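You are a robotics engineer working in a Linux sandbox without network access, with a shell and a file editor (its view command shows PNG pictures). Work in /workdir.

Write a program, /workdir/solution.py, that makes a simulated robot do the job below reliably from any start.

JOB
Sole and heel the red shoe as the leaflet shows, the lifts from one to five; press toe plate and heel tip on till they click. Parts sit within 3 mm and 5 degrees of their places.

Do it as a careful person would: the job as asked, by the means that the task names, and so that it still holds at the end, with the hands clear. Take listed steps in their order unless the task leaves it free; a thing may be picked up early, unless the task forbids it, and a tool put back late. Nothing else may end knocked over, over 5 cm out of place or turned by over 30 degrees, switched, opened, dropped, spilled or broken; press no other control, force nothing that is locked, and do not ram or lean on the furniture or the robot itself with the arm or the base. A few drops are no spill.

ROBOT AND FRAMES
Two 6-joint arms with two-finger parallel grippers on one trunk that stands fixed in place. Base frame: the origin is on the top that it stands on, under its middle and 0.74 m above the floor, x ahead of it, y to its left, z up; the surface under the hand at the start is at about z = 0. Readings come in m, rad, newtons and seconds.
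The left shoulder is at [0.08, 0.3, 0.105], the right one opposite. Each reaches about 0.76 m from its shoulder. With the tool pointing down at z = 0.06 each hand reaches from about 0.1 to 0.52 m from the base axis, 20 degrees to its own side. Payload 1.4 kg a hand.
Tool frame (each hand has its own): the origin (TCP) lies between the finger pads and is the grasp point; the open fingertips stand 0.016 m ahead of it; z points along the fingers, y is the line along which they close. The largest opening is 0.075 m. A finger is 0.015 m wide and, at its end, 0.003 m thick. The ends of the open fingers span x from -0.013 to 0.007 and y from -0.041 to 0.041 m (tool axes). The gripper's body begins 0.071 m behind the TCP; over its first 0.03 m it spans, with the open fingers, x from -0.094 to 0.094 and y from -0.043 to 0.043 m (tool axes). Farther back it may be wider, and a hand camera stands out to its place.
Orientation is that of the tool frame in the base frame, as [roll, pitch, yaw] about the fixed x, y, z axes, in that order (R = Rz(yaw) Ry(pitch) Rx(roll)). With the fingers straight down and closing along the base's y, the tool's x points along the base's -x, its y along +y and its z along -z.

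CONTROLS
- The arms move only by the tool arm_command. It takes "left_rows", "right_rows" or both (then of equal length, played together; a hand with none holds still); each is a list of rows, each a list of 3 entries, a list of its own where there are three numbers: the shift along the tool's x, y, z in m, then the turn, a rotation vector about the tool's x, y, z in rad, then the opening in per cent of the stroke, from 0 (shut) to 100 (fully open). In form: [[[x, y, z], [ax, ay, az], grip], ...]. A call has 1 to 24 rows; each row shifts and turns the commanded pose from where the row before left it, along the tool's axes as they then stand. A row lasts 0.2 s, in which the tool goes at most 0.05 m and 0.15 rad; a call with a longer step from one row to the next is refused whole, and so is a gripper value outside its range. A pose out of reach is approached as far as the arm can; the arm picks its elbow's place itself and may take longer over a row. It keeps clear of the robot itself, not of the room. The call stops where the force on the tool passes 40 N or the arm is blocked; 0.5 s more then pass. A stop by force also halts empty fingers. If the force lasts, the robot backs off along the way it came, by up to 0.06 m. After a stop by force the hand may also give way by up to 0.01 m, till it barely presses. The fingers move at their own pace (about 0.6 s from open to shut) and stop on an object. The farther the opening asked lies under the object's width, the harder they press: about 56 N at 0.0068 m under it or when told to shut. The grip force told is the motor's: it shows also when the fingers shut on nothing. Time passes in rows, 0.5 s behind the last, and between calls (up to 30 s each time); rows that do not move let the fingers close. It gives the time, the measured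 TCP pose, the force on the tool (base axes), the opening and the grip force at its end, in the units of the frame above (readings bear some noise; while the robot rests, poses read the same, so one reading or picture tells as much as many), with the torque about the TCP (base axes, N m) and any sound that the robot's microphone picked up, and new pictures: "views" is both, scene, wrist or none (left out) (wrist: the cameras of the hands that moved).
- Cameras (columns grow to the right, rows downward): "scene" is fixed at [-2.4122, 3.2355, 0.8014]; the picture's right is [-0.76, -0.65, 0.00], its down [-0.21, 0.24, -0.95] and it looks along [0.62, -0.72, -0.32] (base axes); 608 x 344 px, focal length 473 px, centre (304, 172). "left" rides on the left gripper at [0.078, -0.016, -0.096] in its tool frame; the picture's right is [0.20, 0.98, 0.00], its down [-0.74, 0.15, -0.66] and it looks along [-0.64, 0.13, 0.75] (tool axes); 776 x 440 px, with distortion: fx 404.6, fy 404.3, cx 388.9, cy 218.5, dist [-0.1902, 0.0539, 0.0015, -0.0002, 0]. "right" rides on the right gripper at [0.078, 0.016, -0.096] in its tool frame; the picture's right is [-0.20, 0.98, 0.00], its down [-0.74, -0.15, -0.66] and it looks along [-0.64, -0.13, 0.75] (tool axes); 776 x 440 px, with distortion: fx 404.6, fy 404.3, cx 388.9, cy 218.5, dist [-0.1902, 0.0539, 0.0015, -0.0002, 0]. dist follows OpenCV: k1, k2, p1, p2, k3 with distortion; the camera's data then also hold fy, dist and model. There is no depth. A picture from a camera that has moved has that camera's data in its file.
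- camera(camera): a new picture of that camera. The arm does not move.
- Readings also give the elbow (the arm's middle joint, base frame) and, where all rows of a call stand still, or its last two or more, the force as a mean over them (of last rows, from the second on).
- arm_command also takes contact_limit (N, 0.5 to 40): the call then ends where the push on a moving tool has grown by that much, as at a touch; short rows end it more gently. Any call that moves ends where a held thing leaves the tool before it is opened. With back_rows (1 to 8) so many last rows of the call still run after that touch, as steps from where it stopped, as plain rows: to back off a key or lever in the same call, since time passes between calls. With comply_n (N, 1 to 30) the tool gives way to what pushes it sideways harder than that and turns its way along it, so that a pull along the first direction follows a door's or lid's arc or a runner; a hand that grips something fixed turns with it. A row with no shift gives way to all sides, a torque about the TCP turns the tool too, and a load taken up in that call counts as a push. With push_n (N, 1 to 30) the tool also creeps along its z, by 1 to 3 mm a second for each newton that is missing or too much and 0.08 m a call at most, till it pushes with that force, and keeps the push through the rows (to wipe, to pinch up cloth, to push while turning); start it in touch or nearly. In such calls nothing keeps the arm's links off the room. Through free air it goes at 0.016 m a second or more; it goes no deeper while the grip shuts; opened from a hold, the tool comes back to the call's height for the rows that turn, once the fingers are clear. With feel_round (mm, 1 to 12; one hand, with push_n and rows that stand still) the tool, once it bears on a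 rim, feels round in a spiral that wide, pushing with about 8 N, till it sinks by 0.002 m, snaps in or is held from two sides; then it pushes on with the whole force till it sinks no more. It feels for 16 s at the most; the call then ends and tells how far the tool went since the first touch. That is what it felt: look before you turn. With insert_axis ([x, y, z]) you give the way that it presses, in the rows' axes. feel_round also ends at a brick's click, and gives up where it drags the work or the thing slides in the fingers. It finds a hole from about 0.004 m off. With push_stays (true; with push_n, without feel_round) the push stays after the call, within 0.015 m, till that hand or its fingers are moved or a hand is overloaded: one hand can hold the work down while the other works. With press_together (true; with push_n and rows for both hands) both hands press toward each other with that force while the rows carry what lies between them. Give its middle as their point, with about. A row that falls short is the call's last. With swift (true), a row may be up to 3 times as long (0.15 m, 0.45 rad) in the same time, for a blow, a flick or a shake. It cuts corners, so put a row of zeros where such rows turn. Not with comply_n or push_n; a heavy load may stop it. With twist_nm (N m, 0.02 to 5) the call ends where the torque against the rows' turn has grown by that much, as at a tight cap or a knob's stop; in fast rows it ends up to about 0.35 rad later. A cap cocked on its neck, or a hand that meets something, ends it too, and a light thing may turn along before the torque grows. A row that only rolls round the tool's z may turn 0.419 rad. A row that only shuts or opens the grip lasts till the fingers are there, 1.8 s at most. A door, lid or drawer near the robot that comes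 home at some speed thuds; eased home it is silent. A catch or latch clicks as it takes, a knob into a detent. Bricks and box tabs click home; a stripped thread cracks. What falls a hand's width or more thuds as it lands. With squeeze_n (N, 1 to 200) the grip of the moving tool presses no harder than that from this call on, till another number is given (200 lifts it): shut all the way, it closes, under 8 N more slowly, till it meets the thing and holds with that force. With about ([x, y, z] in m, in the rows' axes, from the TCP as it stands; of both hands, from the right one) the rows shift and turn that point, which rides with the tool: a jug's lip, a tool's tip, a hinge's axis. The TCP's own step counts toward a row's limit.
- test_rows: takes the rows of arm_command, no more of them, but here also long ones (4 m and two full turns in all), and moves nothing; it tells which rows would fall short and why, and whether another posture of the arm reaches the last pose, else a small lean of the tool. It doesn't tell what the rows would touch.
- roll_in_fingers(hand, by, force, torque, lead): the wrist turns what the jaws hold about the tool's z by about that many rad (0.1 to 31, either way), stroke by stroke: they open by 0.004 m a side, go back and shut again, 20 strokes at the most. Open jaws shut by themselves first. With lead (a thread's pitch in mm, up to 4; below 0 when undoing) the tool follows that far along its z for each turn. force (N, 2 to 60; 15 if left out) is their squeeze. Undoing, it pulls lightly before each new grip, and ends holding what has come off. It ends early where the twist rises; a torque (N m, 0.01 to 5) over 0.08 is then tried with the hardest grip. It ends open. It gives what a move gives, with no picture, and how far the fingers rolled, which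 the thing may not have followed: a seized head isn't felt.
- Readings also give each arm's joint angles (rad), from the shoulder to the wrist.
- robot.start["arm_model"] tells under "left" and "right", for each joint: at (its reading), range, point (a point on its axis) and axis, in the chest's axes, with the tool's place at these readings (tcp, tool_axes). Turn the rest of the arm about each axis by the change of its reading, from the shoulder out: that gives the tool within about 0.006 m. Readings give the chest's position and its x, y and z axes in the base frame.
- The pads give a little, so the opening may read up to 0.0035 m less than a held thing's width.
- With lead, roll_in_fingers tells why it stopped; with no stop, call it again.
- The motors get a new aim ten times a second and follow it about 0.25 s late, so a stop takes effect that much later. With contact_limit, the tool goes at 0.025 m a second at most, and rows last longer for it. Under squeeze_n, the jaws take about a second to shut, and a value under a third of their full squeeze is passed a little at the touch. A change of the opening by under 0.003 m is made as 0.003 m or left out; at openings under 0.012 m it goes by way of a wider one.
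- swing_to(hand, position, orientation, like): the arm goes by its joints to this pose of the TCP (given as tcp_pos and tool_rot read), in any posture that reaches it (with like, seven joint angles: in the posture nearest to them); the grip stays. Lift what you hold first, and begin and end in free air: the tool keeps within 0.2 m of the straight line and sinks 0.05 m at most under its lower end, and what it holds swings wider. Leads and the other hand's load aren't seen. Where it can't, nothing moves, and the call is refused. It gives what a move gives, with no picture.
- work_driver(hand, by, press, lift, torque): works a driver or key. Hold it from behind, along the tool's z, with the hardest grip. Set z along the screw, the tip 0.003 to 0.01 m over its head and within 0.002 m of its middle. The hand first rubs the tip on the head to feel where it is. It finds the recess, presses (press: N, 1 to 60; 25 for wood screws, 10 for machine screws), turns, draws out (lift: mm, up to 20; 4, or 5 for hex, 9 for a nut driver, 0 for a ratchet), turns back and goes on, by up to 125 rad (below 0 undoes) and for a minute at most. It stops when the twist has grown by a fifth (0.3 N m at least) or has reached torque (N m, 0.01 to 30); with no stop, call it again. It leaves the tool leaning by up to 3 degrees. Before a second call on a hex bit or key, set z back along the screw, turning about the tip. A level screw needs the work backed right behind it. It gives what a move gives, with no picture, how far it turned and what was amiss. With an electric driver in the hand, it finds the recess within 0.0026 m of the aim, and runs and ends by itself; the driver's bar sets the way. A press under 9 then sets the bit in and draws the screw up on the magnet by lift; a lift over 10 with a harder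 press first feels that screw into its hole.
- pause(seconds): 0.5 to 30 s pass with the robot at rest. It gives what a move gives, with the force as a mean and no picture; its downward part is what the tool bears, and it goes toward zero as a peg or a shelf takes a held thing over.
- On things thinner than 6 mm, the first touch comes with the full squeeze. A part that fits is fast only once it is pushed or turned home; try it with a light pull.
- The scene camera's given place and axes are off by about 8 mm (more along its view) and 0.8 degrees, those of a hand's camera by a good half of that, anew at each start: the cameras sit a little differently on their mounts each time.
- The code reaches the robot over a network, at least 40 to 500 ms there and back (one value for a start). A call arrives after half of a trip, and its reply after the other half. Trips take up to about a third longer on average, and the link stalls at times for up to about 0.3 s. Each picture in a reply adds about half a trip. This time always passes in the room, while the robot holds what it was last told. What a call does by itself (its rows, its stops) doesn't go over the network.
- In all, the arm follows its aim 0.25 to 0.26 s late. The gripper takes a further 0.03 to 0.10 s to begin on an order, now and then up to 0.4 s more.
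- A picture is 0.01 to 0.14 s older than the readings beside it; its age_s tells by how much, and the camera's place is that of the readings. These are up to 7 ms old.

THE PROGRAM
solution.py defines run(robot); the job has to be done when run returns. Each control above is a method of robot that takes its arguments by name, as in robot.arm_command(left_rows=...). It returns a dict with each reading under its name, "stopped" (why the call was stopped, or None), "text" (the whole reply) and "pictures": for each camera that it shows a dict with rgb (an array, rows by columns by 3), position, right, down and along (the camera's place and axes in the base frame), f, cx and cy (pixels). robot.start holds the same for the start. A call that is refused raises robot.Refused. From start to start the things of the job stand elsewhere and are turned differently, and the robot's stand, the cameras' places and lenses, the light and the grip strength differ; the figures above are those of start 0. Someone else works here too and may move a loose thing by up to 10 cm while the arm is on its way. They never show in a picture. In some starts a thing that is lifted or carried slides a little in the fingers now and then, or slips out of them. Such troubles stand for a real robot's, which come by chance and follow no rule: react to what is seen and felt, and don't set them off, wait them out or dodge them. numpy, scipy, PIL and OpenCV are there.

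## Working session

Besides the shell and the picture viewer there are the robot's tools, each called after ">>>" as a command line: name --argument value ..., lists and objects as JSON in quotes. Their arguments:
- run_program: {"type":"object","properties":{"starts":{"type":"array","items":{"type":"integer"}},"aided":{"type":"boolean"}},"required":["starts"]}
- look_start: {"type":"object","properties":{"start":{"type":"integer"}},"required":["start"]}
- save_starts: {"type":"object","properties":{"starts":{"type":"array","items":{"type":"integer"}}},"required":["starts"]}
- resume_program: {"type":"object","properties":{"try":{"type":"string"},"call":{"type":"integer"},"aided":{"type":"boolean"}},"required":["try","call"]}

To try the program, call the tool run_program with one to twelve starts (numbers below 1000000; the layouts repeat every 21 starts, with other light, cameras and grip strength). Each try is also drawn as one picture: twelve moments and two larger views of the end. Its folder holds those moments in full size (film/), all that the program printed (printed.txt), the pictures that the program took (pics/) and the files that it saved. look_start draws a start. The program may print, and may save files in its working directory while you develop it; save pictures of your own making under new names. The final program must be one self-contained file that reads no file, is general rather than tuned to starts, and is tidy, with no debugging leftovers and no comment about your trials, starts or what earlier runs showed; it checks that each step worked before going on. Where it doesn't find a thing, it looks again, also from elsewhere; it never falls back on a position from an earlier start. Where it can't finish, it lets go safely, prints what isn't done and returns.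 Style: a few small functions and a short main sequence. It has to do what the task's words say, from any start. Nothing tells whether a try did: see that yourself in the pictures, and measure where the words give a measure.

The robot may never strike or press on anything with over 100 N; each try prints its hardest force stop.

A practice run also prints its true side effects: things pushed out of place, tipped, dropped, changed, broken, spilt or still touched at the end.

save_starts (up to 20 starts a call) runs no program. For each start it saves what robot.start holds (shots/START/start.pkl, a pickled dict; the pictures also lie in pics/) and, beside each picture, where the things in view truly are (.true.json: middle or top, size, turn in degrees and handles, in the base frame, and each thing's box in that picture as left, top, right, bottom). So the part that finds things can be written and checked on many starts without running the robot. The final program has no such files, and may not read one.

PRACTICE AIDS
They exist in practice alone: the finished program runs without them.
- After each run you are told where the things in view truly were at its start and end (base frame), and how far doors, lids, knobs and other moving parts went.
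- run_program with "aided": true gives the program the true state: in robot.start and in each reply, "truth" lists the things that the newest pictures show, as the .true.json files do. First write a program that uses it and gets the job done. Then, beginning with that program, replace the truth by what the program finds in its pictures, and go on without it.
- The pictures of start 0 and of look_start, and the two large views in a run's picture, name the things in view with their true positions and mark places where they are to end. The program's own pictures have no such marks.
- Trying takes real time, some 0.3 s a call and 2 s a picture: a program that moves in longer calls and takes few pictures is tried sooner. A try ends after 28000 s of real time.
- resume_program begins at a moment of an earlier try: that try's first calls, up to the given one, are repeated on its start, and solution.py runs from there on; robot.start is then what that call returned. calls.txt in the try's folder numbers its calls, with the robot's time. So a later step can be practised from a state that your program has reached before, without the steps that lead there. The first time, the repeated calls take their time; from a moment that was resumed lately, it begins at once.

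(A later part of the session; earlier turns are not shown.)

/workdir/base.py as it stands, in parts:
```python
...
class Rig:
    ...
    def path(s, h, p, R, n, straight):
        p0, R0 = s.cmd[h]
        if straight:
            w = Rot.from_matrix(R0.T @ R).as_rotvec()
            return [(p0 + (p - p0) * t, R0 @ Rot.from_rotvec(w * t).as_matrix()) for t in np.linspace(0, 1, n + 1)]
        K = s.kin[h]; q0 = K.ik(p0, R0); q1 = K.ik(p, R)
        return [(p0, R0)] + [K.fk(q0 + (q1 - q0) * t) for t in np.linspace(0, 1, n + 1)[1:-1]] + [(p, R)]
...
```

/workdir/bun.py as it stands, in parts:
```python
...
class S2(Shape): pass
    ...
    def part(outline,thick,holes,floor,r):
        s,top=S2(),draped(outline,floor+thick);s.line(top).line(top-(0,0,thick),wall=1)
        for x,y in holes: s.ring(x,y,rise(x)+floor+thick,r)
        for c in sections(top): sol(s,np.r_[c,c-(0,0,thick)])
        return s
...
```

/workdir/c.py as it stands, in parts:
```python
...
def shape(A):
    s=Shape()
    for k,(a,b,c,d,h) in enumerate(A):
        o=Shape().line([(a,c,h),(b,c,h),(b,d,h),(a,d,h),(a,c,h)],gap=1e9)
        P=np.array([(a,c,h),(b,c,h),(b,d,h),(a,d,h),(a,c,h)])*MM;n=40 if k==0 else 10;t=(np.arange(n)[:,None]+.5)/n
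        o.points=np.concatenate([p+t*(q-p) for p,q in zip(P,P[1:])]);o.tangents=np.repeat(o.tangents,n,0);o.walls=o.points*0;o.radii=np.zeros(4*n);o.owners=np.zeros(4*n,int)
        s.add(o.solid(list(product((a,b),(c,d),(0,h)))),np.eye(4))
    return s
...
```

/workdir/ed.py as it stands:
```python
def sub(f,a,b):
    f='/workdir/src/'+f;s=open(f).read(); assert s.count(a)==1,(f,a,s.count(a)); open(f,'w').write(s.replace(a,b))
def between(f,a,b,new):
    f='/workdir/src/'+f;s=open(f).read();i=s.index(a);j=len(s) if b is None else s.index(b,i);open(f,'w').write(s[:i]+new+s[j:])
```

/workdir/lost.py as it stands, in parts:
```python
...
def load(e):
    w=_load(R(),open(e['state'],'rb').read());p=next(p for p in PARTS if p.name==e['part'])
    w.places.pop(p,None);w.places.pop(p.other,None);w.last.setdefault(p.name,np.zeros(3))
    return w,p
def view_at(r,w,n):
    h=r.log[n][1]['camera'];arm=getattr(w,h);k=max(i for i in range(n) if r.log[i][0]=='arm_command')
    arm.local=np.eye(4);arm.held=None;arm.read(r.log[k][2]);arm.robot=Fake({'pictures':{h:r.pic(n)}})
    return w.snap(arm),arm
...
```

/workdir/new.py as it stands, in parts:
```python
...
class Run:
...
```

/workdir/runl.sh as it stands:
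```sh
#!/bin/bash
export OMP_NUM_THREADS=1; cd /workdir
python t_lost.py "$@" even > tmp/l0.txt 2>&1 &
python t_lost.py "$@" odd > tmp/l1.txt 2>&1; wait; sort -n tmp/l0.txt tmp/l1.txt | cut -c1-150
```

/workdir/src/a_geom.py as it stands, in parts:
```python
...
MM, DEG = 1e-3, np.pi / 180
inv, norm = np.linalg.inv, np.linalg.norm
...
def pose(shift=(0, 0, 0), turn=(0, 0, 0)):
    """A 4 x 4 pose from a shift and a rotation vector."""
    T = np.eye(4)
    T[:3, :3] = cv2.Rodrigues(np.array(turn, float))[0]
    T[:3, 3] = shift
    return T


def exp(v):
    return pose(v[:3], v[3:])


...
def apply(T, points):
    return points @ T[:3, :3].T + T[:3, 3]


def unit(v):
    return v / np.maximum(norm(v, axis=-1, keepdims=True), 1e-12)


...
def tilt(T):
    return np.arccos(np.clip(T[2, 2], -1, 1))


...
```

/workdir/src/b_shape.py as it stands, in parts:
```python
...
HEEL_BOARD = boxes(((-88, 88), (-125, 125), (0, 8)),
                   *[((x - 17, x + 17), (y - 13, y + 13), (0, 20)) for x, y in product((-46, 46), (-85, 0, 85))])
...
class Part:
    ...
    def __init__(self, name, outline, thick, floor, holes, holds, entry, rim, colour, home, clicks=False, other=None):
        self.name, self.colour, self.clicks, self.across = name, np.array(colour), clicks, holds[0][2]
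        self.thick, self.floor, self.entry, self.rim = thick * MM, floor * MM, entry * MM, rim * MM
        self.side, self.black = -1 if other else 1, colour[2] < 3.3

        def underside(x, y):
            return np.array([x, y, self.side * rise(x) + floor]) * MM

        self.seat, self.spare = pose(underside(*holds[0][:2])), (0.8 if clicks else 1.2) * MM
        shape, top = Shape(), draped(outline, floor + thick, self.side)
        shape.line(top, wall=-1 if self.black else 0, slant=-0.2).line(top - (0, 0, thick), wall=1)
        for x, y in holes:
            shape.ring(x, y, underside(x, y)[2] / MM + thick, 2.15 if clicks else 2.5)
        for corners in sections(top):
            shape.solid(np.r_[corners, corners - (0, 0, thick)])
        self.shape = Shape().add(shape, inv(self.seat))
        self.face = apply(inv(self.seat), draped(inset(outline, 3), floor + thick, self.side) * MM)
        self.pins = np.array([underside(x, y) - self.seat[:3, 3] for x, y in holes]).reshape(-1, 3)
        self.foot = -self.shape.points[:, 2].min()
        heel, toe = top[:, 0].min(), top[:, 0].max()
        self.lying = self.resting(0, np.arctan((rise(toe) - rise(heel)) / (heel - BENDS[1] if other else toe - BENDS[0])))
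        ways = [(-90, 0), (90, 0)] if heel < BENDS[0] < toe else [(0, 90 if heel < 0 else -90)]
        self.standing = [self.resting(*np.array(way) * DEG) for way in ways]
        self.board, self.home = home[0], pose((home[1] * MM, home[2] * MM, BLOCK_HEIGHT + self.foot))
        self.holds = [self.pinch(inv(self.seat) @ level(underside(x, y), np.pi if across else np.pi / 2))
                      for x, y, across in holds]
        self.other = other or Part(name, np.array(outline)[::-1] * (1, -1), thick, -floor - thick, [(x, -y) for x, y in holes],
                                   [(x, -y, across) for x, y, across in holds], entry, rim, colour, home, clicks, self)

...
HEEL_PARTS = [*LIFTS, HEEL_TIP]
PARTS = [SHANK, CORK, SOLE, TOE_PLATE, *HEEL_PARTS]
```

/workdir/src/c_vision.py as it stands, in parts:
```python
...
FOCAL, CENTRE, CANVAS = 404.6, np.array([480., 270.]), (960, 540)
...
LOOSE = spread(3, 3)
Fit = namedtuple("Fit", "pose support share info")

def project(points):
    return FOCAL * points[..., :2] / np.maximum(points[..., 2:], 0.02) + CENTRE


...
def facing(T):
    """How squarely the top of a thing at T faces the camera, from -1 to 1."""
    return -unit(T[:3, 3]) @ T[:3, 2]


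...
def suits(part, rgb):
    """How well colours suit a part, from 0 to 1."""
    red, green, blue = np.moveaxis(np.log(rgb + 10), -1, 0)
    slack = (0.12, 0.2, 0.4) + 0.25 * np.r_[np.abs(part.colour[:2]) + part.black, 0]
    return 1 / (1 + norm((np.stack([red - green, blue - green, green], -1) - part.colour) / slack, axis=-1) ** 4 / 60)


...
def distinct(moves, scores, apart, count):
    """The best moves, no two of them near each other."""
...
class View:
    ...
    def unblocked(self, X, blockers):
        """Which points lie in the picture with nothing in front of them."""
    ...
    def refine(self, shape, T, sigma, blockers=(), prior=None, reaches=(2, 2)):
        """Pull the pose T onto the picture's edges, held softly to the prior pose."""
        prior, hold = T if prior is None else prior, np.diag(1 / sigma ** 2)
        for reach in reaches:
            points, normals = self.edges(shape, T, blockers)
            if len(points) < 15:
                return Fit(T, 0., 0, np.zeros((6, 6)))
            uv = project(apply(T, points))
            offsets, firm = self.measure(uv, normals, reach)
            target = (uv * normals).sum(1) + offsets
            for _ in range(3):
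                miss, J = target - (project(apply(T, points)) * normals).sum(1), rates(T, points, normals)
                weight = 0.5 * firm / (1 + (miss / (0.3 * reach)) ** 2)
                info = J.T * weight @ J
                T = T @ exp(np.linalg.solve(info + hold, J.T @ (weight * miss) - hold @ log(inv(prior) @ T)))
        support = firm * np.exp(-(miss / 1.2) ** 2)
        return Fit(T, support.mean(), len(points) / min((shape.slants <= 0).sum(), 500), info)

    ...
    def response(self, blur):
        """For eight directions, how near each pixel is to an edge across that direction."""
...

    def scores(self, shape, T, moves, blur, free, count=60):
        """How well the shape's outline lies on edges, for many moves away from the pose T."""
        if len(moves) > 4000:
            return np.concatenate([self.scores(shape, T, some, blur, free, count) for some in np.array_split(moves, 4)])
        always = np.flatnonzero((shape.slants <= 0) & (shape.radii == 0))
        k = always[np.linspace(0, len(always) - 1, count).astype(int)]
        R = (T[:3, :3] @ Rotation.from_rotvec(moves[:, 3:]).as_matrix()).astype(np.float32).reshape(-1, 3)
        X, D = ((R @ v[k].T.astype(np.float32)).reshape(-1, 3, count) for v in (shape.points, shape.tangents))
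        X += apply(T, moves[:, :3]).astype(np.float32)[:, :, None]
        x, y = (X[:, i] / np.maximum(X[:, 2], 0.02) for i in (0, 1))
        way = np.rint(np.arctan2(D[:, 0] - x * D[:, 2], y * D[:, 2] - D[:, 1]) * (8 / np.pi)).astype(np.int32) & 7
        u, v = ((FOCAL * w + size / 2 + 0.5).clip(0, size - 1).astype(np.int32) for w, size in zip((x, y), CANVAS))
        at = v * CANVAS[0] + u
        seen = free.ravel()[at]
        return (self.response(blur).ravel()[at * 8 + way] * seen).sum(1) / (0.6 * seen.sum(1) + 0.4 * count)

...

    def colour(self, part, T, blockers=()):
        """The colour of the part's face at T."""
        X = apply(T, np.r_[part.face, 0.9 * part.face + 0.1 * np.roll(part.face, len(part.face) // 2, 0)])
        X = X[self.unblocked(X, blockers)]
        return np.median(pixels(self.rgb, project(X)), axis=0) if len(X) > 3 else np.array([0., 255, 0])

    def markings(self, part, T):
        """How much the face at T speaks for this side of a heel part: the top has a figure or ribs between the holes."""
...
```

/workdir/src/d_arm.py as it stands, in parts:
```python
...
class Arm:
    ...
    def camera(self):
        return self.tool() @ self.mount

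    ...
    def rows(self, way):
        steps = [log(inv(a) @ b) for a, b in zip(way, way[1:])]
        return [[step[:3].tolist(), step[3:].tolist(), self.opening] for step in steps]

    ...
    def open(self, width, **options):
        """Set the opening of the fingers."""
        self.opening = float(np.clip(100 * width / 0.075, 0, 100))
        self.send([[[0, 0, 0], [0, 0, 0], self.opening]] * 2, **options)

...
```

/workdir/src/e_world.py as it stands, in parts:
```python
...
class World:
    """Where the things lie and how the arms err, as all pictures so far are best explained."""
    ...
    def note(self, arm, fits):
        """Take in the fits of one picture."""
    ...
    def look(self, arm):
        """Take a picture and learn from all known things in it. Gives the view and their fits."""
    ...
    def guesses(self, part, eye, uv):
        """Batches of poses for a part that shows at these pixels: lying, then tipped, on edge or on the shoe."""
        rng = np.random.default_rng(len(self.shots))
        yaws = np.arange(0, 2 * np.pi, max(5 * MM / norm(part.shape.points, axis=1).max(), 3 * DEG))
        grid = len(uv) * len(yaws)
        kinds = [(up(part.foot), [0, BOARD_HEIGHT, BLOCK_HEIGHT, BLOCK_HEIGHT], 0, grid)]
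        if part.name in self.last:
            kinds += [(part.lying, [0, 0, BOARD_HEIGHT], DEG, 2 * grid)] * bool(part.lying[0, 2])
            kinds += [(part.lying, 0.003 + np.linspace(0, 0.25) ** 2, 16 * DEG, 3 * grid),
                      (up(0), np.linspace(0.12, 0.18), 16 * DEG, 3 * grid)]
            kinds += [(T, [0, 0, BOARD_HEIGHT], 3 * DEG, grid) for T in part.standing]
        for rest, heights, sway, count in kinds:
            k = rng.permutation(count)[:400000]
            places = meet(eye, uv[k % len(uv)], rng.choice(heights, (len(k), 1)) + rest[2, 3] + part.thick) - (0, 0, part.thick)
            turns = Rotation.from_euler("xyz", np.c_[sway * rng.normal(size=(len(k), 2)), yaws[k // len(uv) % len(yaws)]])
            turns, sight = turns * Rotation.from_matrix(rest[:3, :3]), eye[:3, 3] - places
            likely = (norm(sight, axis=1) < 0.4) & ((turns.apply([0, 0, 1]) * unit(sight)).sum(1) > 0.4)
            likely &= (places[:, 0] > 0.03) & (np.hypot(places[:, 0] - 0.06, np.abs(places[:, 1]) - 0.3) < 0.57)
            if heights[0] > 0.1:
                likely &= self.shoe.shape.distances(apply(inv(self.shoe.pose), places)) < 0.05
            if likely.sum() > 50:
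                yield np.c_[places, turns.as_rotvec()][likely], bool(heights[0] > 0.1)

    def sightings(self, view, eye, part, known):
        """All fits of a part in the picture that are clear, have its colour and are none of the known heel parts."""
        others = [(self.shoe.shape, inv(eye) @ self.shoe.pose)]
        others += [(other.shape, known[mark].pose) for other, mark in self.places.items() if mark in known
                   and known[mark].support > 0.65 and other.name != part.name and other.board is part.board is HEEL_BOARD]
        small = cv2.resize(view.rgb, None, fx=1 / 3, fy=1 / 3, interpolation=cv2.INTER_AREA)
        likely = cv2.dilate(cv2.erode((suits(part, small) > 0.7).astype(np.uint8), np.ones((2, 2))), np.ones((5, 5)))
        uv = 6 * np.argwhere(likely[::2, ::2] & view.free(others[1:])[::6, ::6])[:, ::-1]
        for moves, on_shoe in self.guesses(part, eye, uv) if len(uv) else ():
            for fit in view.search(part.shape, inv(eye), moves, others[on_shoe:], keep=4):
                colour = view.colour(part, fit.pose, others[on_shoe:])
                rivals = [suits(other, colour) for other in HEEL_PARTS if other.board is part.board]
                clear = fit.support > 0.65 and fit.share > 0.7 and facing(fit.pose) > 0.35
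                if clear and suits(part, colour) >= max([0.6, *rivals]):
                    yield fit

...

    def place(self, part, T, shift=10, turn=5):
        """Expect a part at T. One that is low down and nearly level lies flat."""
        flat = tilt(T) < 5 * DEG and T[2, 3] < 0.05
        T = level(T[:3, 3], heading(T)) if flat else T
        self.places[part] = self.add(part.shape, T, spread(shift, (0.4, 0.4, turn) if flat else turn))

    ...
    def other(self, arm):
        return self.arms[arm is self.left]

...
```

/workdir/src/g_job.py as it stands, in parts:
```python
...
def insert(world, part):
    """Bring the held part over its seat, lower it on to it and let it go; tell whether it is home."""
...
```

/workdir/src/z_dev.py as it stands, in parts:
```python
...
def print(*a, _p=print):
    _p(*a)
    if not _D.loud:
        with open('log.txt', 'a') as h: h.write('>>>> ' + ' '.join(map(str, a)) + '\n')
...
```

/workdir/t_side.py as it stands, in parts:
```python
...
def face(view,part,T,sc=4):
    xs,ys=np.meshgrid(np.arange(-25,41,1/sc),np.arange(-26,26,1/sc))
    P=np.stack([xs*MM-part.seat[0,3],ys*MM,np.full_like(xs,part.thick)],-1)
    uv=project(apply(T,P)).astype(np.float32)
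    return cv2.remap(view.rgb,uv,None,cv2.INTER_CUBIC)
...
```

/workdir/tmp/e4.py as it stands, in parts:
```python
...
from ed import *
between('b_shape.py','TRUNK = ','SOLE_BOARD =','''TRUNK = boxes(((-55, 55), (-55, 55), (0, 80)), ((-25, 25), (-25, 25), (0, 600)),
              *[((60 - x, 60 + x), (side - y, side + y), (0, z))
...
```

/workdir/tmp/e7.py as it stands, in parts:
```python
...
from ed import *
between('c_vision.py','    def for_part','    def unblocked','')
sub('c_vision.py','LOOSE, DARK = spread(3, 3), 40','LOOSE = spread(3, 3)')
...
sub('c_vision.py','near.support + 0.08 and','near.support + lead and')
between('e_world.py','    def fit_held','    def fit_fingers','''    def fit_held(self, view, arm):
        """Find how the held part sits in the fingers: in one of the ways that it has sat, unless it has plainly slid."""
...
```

View /workdir/tmp/a.jpg

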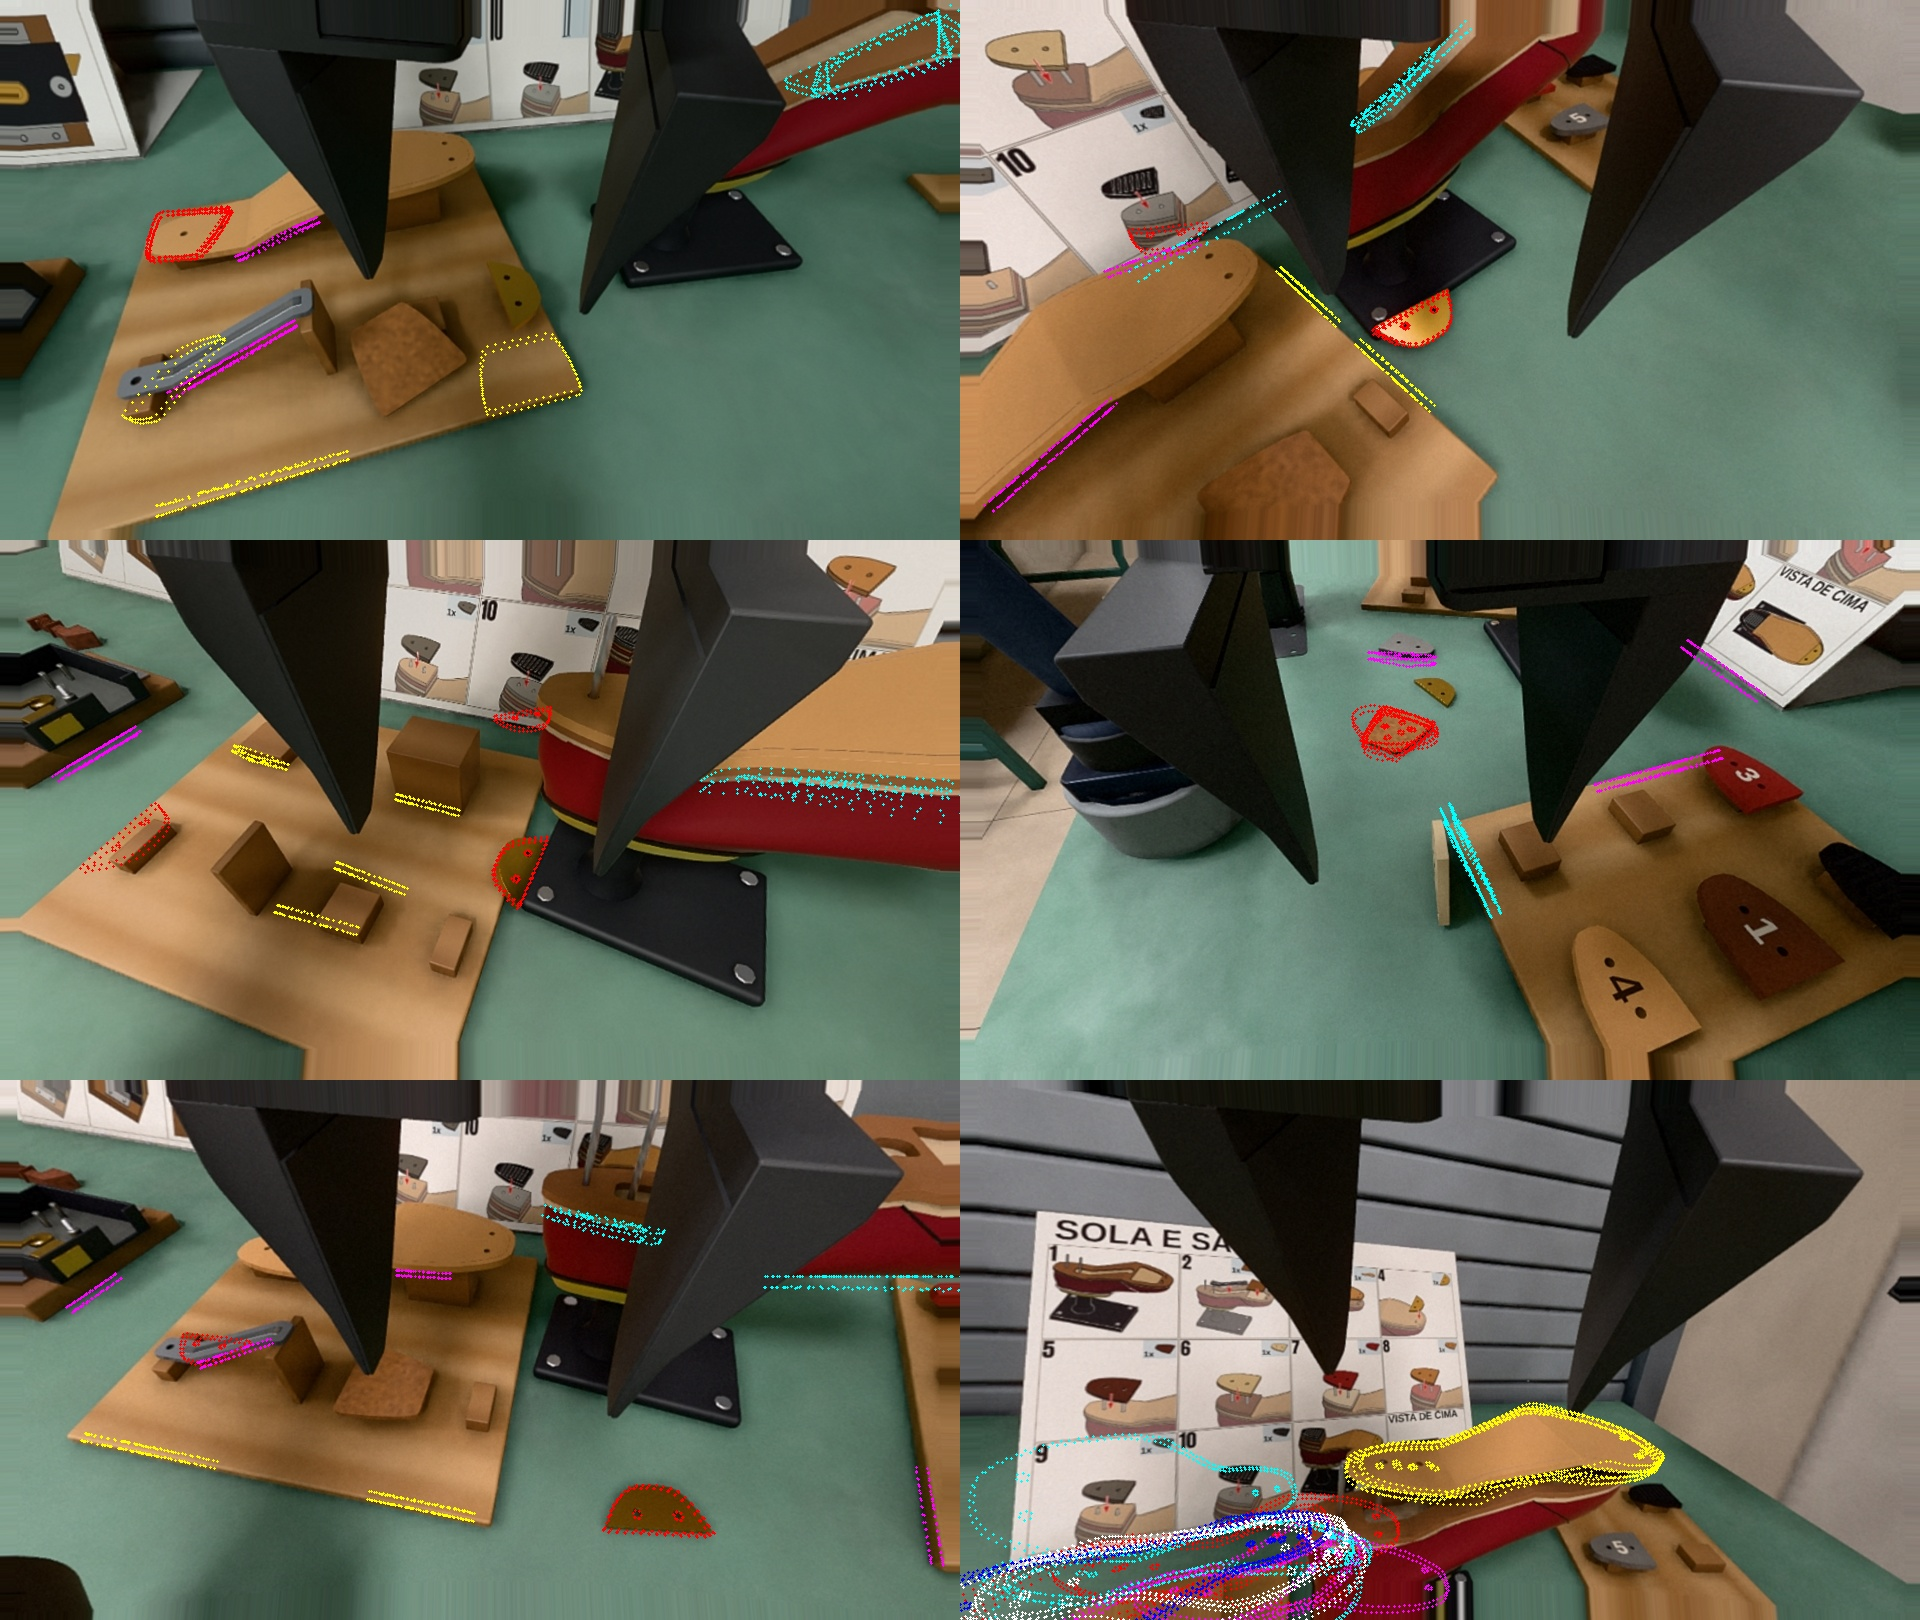

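```bash
cd /workdir; cat > tmp/e1.py <<'E'
import sys;sys.path.insert(0,'/workdir')
from ed import *
between('c_vision.py','    def scores(self','    def colour(self','''    def scores(self, shape, T, moves, blur, free, plate, count=60):
        """How well the shape's outline lies on edges, for many moves away from the pose T. A plate must show its face."""
        if len(moves) > 4000:
            return np.concatenate([self.scores(shape, T, some, blur, free, plate, count) for some in np.array_split(moves, 4)])
        always = np.flatnonzero((shape.slants <= 0) & (shape.radii == 0))
        k = always[np.linspace(0, len(always) - 1, count).astype(int)]
        R, places = (T[:3, :3] @ Rotation.from_rotvec(moves[:, 3:]).as_matrix()).astype(np.float32), apply(T, moves[:, :3])
        X, D = ((R.reshape(-1, 3) @ v[k].T.astype(np.float32)).reshape(-1, 3, count) for v in (shape.points, shape.tangents))
        X += places.astype(np.float32)[:, :, None]
        x, y = (X[:, i] / np.maximum(X[:, 2], 0.02) for i in (0, 1))
        way = np.rint(np.arctan2(D[:, 0] - x * D[:, 2], y * D[:, 2] - D[:, 1]) * (8 / np.pi)).astype(np.int32) & 7
        u, v = ((FOCAL * w + size / 2 + 0.5).clip(0, size - 1).astype(np.int32) for w, size in zip((x, y), CANVAS))
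        at = v * CANVAS[0] + u
        seen = free.ravel()[at]
        score = (self.response(blur).ravel()[at * 8 + way] * seen).sum(1) / (0.6 * seen.sum(1) + 0.4 * count)
        return score * np.interp(-(unit(places) * R[:, :, 2]).sum(1), (0.25, 0.5, 1), (0, 0.8, 1)) if plate else score

    def search(self, shape, T, moves, blockers=(), sigma=LOOSE, keep=3, plate=False):
        """Fits of the shape, the best first, starting from many moves away from the pose T."""
        rng, free, scatter = np.random.default_rng(0), self.free(blockers), moves.std(0) + 1e-6
        centre, size = moves.mean(0), np.ptp(shape.points, axis=0).max()
        pixel = np.median(norm(apply(T, moves[:, :3]), axis=1)) / FOCAL * np.r_[1, 1, 1, [2 / size] * 3]
        moves = distinct(moves, self.scores(shape, T, moves, 9, free, plate, 36), 14 * pixel, 20 * keep)
        for blur in (9, 5, 5, 3, 3):
            near = moves[:, None] + rng.normal(size=(len(moves), 30, 6)) * 0.6 * np.minimum(blur * pixel, scatter)
            near[:, 0] = moves
            score = self.scores(shape, T, near.reshape(-1, 6), blur, free, plate).reshape(len(moves), -1)
            moves, score = near[np.arange(len(moves)), score.argmax(1)], score.max(1)
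        fits = [self.refine(shape, T @ exp(move), sigma, blockers, T @ exp(np.where(scatter > sigma, move, centre)),
                            (6, 4, 3, 2, 2))
                for move in distinct(moves, score, np.maximum(5 * pixel, scatter / 5), keep)]
        return sorted(fits, key=lambda fit: -fit.support * min(fit.share, 0.6))

''')
sub('e_world.py','others[on_shoe:], keep=4)','others[on_shoe:], keep=4, plate=True)')
E
python tmp/e1.py; ./runl.sh 0 2 7 9 11 18 20 25 29 33 35 36 38 41 45 24
```

```text
0 029_start32 cork fil [0.26 0.36 0.02] tilt 162 ['ok  9/30', 'ok ~7/16', 'ok ~7/18'] 7.1s
2 029_start32 toe plat [0.23 0.1  0.  ] tilt 175 ['ok ~9/0', 'ok ~10/0', 'ok ~6/0'] 3.7s
7 029_start32 heel tip [0.2  0.02 0.  ] tilt 0 ['BAD 22/6', 'ok  11/0', 'ok  11/0'] 1.9s
9 029_start36 toe plat [0.23 0.13 0.  ] tilt 0 ['  -  ', 'ok  8/8', 'ok  7/0'] 6.2s
11 029_start36 toe plat [0.29 0.19 0.01] tilt 150 ['  -  ', '  -  ', 'ok  12/37'] 6.2s
18 029_start36 shank    [0.27 0.43 0.02] tilt 90 ['ok ~6/89', '  -  ', '  -  '] 12.9s
20 029_start36 sole     [0.34 0.09 0.16] tilt 9 ['  -  ', '  -  '] 13.0s
24 029_start37 lift 5   [0.23 0.15 0.  ] tilt 0 ['  -  ', 'ok  4/0', 'ok  4/0'] 3.7s
25 029_start37 heel tip [0.3  0.22 0.01] tilt 157 ['ok ~9/20', 'BAD~25/0', 'ok ~5/23'] 2.4s
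29 029_start38 cork fil [0.13 0.01 0.  ] tilt 180 ['  -  ', 'ok ~13/0', 'ok ~14/0'] 4.2s
33 029_start38 toe plat [0.22 0.1  0.  ] tilt 180 ['BAD~17/0', 'ok ~14/0', 'BAD~17/0'] 5.4s
35 029_start38 shank    [0.34 0.3  0.06] tilt 25 ['ok  8/23', 'ok  7/30', 'ok  7/18'] 12.4s
36 029_start38 lift 2   [ 0.17 -0.1   0.02] tilt 90 ['  -  ', '  -  ', '  -  '] 4.1s
38 029_start38 heel tip [0.06 0.14 0.  ] tilt 0 ['  -  ', 'ok  14/0', 'ok  13/0'] 3.6s
41 030_start57 toe plat [0.32 0.23 0.01] tilt 146 ['  -  ', '  -  ', '  -  '] 7.3s
45 030_start59 shank    [0.34 0.14 0.14] tilt 14 ['ok  10/14', 'BAD~179/87', 'BAD~291/5'] 13.9s
```

```bash
cd /workdir; cat > tmp/e1.py <<'E'
import sys;sys.path.insert(0,'/workdir')
from ed import *
between('e_world.py','    def sightings(self','    def place(self','''    def sightings(self, view, eye, sides, uv, others):
        """Fits of the sides of a part round these pixels that have its colour, each with a score and its side."""
        found = []
        for side in sides:
            for moves, on_shoe in self.guesses(side, eye, uv):
                for fit in view.search(side.shape, inv(eye), moves, others[on_shoe:], plate=True):
                    colour = view.colour(side, fit.pose, others[on_shoe:])
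                    rivals = [suits(other, colour) for other in HEEL_PARTS if other.board is side.board]
                    if fit.share > 0.7 and facing(fit.pose) > 0.35 and suits(side, colour) >= max([0.6, *rivals]):
                        score = fit.support + view.markings(side, fit.pose) - 0.05 * (tilt(eye @ fit.pose) > 5 * DEG)
                        found.append((score, side, fit))
        return found

    def spot(self, arm, part, votes):
        """Seek a part anywhere in a new picture, either way up if it has been lost. Gives the side with the most votes."""
        (view, known), eye, lost = self.look(arm), arm.camera(), part.name in self.last
        others = [(self.shoe.shape, inv(eye) @ self.shoe.pose)]
        others += [(other.shape, known[mark].pose) for other, mark in self.places.items() if mark in known
                   and known[mark].support > 0.65 and other.name != part.name and other.board is part.board is HEEL_BOARD]
        sides = [part, part.other][:1 + lost]
        found = self.sightings(view, eye, sides, view.patches(part, others[1:]), others)
        if found and lost:
            places, supports = np.array([fit.pose[:3, 3] for *_, fit in found]), np.array([fit.support for *_, fit in found])
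            for place in distinct(places, supports, 0.025, 2):
                near = place + 0.2 * part.radius * np.random.default_rng(0).normal(size=(400, 3))
                found += self.sightings(view, eye, sides, project(near), others)
        best = {side: (score, fit) for score, side, fit in sorted(found, key=lambda three: three[0]) if fit.support > 0.65}
        votes.update({side: score - 0.6 for side, (score, _) in best.items()})
        side = max(best, key=votes.get, default=None)
        if side:
            self.places.pop(side.other, None)
            self.place(side, eye @ best[side][1].pose)
            self.note(arm, {self.places[side]: best[side][1]})
        return side

''')
sub('e_world.py','rng.permutation(count)[:400000]','rng.permutation(count)[:200000]')
sub('e_world.py','5 * MM / norm(part.shape.points, axis=1).max()','5 * MM / part.radius')
sub('e_world.py','        for rest, heights, sway, count in kinds:','        for rest, heights, sway, count in kinds * bool(grid):')
sub('b_shape.py','        self.foot = -self.shape.points[:, 2].min()','        self.foot, self.radius = -self.shape.points[:, 2].min(), norm(self.shape.points, axis=1).max()')
sub('c_vision.py','    def colour(self','''    def patches(self, part, blockers):
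        """Pixels all over the patches that have the part's colour."""
        small = cv2.resize(self.rgb, None, fx=1 / 3, fy=1 / 3, interpolation=cv2.INTER_AREA)
        likely = cv2.dilate(cv2.erode((suits(part, small) > 0.7).astype(np.uint8), np.ones((2, 2))), np.ones((5, 5)))
        return 6 * np.argwhere(likely[::2, ::2] & self.free(blockers)[::6, ::6])[:, ::-1]

    def colour(self''')
E
python tmp/e1.py; ./runl.sh 0 2 7 9 11 18 20 25 29 33 35 36 38 41 45 24
```

```text
0 029_start32 cork fil [0.26 0.36 0.02] tilt 162 ['ok ~6/17', 'ok ~7/15', 'ok ~7/17'] 7.7s
2 029_start32 toe plat [0.23 0.1  0.  ] tilt 175 ['ok ~10/0', 'ok ~10/0', 'ok ~6/0'] 5.8s
7 029_start32 heel tip [0.2  0.02 0.  ] tilt 0 ['ok  11/0', 'ok  11/0', 'ok  11/0'] 4.3s
9 029_start36 toe plat [0.23 0.13 0.  ] tilt 0 ['ok  7/8', 'ok  7/8', 'ok  7/0'] 6.7s
11 029_start36 toe plat [0.29 0.19 0.01] tilt 150 ['  -  ', '  -  ', 'ok ~6/22'] 6.8s
18 029_start36 shank    [0.27 0.43 0.02] tilt 90 ['ok  16/88', '  -  ', '  -  '] 12.2s
20 029_start36 sole     [0.34 0.09 0.16] tilt 9 ['  -  ', '  -  '] 15.3s
24 029_start37 lift 5   [0.23 0.15 0.  ] tilt 0 ['  -  ', 'ok  4/0', 'ok  4/0'] 4.1s
25 029_start37 heel tip [0.3  0.22 0.01] tilt 157 ['ok ~10/19', 'ok ~13/18', 'ok ~8/21'] 4.7s
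29 029_start38 cork fil [0.13 0.01 0.  ] tilt 180 ['  -  ', 'ok ~13/0', 'ok ~14/0'] 5.7s
33 029_start38 toe plat [0.22 0.1  0.  ] tilt 180 ['BAD~17/0', 'ok ~14/0', 'ok ~16/0'] 6.4s
35 029_start38 shank    [0.34 0.3  0.06] tilt 25 ['ok  9/21', 'ok  6/27', 'ok  7/22'] 13.5s
36 029_start38 lift 2   [ 0.17 -0.1   0.02] tilt 90 ['  -  ', '  -  ', '  -  '] 4.6s
38 029_start38 heel tip [0.06 0.14 0.  ] tilt 0 ['  -  ', 'ok  14/0', 'ok  13/0'] 5.4s
41 030_start57 toe plat [0.32 0.23 0.01] tilt 146 ['ok ~4/35', '  -  ', '  -  '] 7.1s
45 030_start59 shank    [0.34 0.14 0.14] tilt 14 ['BAD~120/14', 'BAD 185/93', 'BAD~255/0'] 11.5s
```

```bash
cd /workdir; cat > t_dbg.py <<'E'
from lost import *
E=pickle.load(open('tmp/lost.pkl','rb'));runs={};ims=[]
_s=World.sightings
for a in sys.argv[1:]:
    i,k=map(int,a.split(':'));e=E[i];r=Run(e['run']);c=np.array(e['truth']['centre']);t=e['truth'].get('tilt') or 0
    n=e['good'][k] if k<10 else k
    w,p=load(e);view,arm=view_at(r,w,n);F=[]
    def s2(*a):
        f=_s(*a);F.extend(f);return f
    World.sightings=s2;w.spot(arm,p,Counter());eye=arm.camera()
    im=view.rgb.astype(np.uint8)[:,:,::-1].copy();print(i,n,c)
    cols=[(0,0,255),(255,0,255),(255,255,0),(0,255,255)];seen=[]
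    for sc,s,f in sorted(F,key=lambda x:-x[0]):
        if len(seen)==4 or any(norm(f.pose[:3,3]-q)<.02 for q in seen): continue
        seen.append(f.pose[:3,3]);col=cols.pop(0)
        for u in project(apply(f.pose,s.shape.points[::2])): cv2.circle(im,tuple(map(int,u)),1,col,-1)
        print(f"    {sc:.2f} {s.side} {f.support:.2f}/{f.share:.1f} d{norm((eye@f.pose)[:3,3]-c)/MM:.0f} t{tilt(eye@f.pose)/DEG:.0f} {view.colour(s,f.pose).round()} c{suits(s,view.colour(s,f.pose)):.2f}")
    ims.append(im[::-1,::-1])
ims+=[0*ims[0]]*(len(ims)%2)
cv2.imwrite('tmp/a.jpg',np.vstack([np.hstack(ims[i:i+2]) for i in range(0,len(ims),2)]))
E
OMP_NUM_THREADS=1 python t_dbg.py 45:0 45:1 45:2 18:1 18:2 11:1 | cut -c1-170
```

```text
45 192 [0.34 0.14 0.14]
    0.71 -1 0.76/0.7 d106 t14 [96. 81. 71.] c0.81
    0.70 1 0.75/1.4 d15 t17 [116. 117. 122.] c1.00
    0.67 -1 0.72/1.1 d49 t36 [117. 119. 125.] c1.00
    0.59 -1 0.64/1.4 d32 t42 [124. 130. 132.] c1.00
45 194 [0.34 0.14 0.14]
    0.72 1 0.77/0.8 d199 t93 [108. 134. 118.] c0.92
    0.67 -1 0.72/0.8 d176 t85 [117. 133. 118.] c0.98
    0.62 -1 0.67/0.7 d197 t83 [119. 135. 122.] c0.98
    0.49 1 0.54/0.8 d168 t85 [121. 149. 132.] c0.93
45 196 [0.34 0.14 0.14]
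    0.76 -1 0.76/1.0 d261 t1 [187. 185. 176.] c0.99
    0.73 -1 0.73/1.0 d246 t2 [179. 178. 171.] c0.99
    0.71 1 0.71/1.1 d280 t4 [184. 182. 174.] c0.99
    0.69 1 0.69/1.1 d301 t2 [195. 193. 187.] c0.98
18 1050 [0.27 0.43 0.02]
    0.52 1 0.57/1.1 d202 t26 [150. 141. 134.] c0.99
    0.47 1 0.52/1.3 d167 t8 [152. 137. 124.] c0.97
    0.46 -1 0.51/1.3 d188 t10 [145. 126. 107.] c0.91
    0.44 -1 0.49/1.4 d169 t12 [150. 141. 133.] c0.99
18 1056 [0.27 0.43 0.02]
11 134 [0.29 0.19 0.01]
    0.41 1 0.46/1.0 d145 t25 [92. 53. 20.] c0.80
    0.36 1 0.36/1.4 d225 t2 [66. 36.  6.] c0.66
    0.35 -1 0.40/1.1 d141 t18 [77. 43.  9.] c0.78
    0.33 1 0.33/1.4 d243 t2 [57. 34.  4.] c0.72
```

View /workdir/tmp/a.jpg

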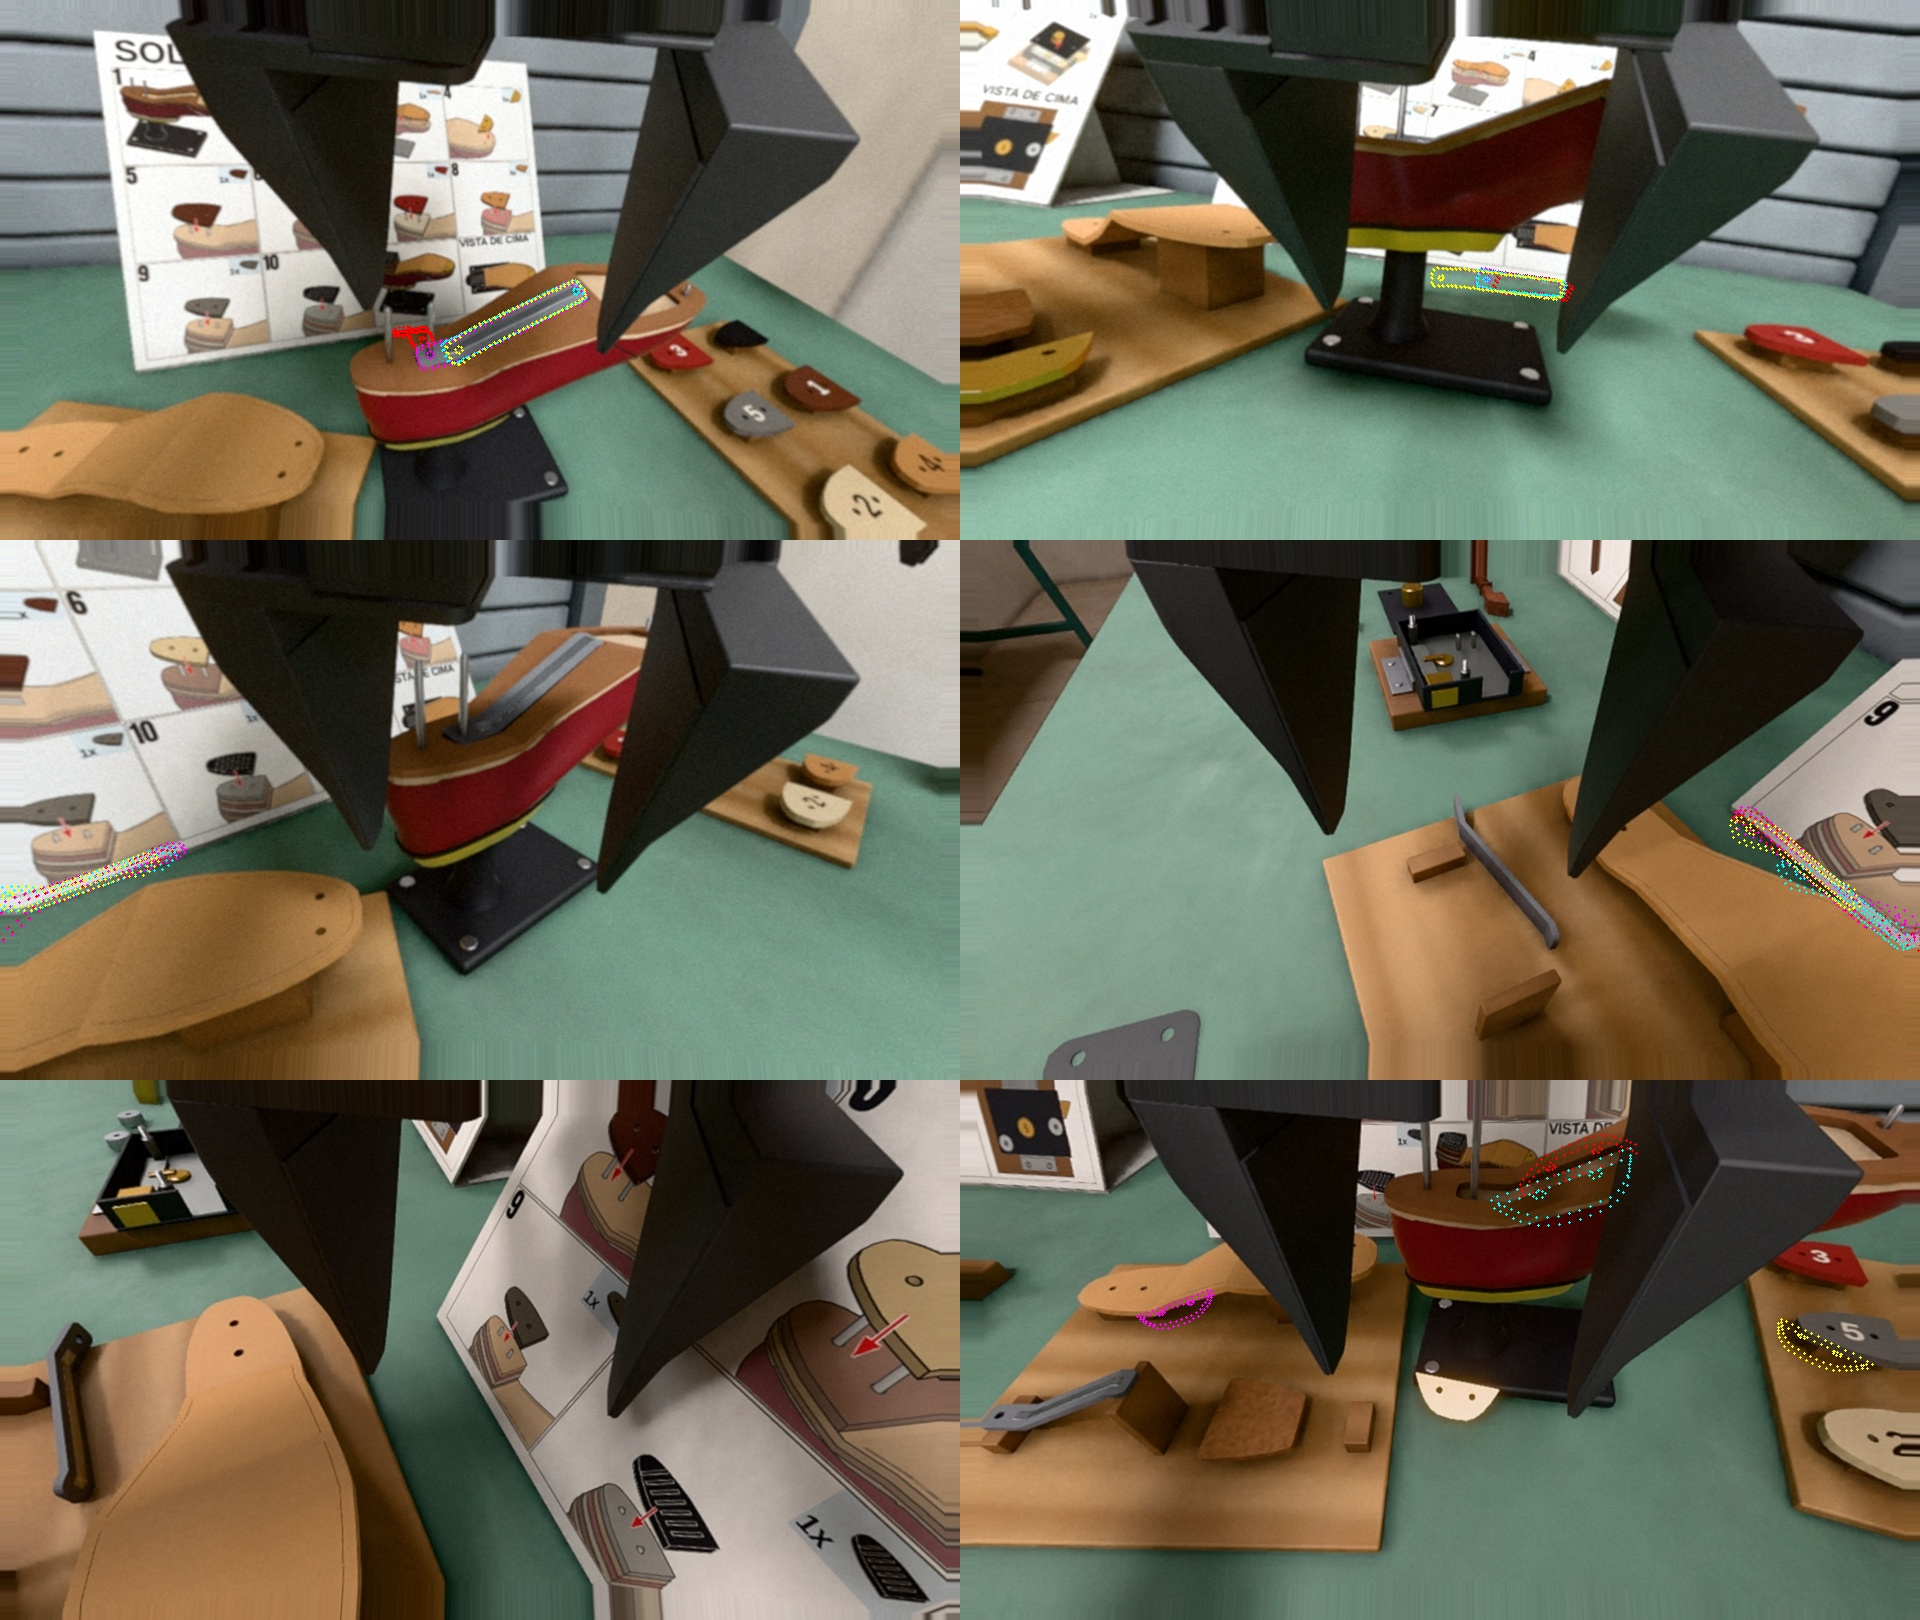

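```bash
cd /workdir; cat > tmp/e1.py <<'E'
import sys;sys.path.insert(0,'/workdir')
from ed import *
sub('c_vision.py','"pose support share info"','"pose support weakest share info"')
sub('c_vision.py','Fit(T, 0., 0, np.zeros((6, 6)))','Fit(T, 0., 0., 0, np.zeros((6, 6)))')
sub('c_vision.py','''        return Fit(T, support.mean(), len(points)''','''        flat = np.linalg.qr(J[:, [0, 1, 5]])[0]
        weakest = np.linalg.eigvalsh(flat.T * support @ flat)[0]
        return Fit(T, support.mean(), weakest, len(points)''')
E
python tmp/e1.py; cat > t_stat.py <<'E'
from lost import *
E=pickle.load(open('tmp/lost.pkl','rb'));runs={};rows=[]
_s=World.sightings;h=int(sys.argv[1])
for i,e in list(enumerate(E))[h::2]:
    if i==37: continue
    if e['run'] not in runs: runs={e['run']:Run(e['run'])}
    r=runs[e['run']];c=np.array(e['truth']['centre']);t=e['truth'].get('tilt') or 0
    rest=[n for n in e['calls'] if n not in e['good']]
    for n in e['good'][:3]+rest[:(6 if len(rest)>10 else 1)]:
        w,p=load(e);view,arm=view_at(r,w,n);F=[]
        def s2(*a):
            f=_s(*a);F.extend(f);return f
        World.sightings=s2;w.spot(arm,p,Counter());eye=arm.camera();view,_=w.look(arm)
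        for sc,s,f in F:
            P=apply(eye@f.pose,s.shape.points);d=norm((P.min(0)+P.max(0))/2-c)
            B=[(w.shoe.shape,inv(eye)@w.shoe.pose)]*int((eye@f.pose)[2,3]<.1)
            rows.append((i,n,PARTS.index(p),s.side,d,tilt(eye@f.pose)/DEG,t,sc,f.support,f.weakest,f.share,view.unblocked(apply(f.pose,s.face),B).mean(),facing(f.pose),suits(s,view.colour(s,f.pose,B))))
np.save(f'tmp/stat{h}.npy',np.array(rows))
E
export OMP_NUM_THREADS=1; python t_stat.py 0 > tmp/l0.txt 2>&1 & python t_stat.py 1 >tmp/l1.txt 2>&1; wait; cat tmp/l0.txt tmp/l1.txt
```

```text
Traceback (most recent call last):
  File "/workdir/t_stat.py", line 10, in <module>
    w,p=load(e);view,arm=view_at(r,w,n);F=[]
        ~~~~^^^
  File "/workdir/lost.py", line 27, in load
    w=_load(R(),open(e['state'],'rb').read());p=next(p for p in PARTS if p.name==e['part'])
  File "<string>", line 90, in _load
TypeError: Fit.__new__() missing 1 required positional argument: 'info'
Traceback (most recent call last):
  File "/workdir/t_stat.py", line 10, in <module>
    w,p=load(e);view,arm=view_at(r,w,n);F=[]
        ~~~~^^^
  File "/workdir/lost.py", line 27, in load
    w=_load(R(),open(e['state'],'rb').read());p=next(p for p in PARTS if p.name==e['part'])
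  File "<string>", line 90, in _load
TypeError: Fit.__new__() missing 1 required positional argument: 'info'
```

```bash
cd /workdir; cat > tmp/e1.py <<'E'
import sys;sys.path.insert(0,'/workdir')
from ed import *
sub('c_vision.py','"pose support weakest share info")','"pose support share info weakest", defaults=[0.])')
sub('c_vision.py','Fit(T, 0., 0., 0, np.zeros((6, 6)))','Fit(T, 0., 0, np.zeros((6, 6)))')
sub('c_vision.py','support.mean(), weakest, len(points) / min((shape.slants <= 0).sum(), 500), info)','support.mean(), len(points) / min((shape.slants <= 0).sum(), 500), info, weakest)')
E
python tmp/e1.py; export OMP_NUM_THREADS=1; python t_stat.py 0 > tmp/l0.txt 2>&1 & python t_stat.py 1 >tmp/l1.txt 2>&1; wait; cat tmp/l0.txt tmp/l1.txt
```

```text
Still running in the background as job /tmp/bash_jobs.1000/59efe96cce66 (pid 10905).
```

```bash
cd /workdir; for d in runs/030_* runs/029_*; do echo -n "$d: "; grep -B1 "lower -> " $d/log.txt | grep -o "F \[[^]]*\]" | awk '{gsub(/[\[\]]/," ");printf "%s ",$4}'; echo; done
```

```text
runs/030_start39: 7.9 9.9 0. 0.1 2.3 4.3 3.9 2.7 
runs/030_start40: 9.7 9.3 1.2 2. 2.9 4. 1. 1.3 
runs/030_start53: 7.5 8.8 0.4 2.1 2.3 1.6 1.1 1.9 
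runs/030_start57: 6.4 8.9 -0.4 
runs/030_start58: 7.7 10.6 -0.9 1.7 5.9 0.7 2. 1.8 
runs/030_start59: 17.9 
runs/029_start32: 
runs/029_start36: 
runs/029_start37: 
runs/029_start38: 
```

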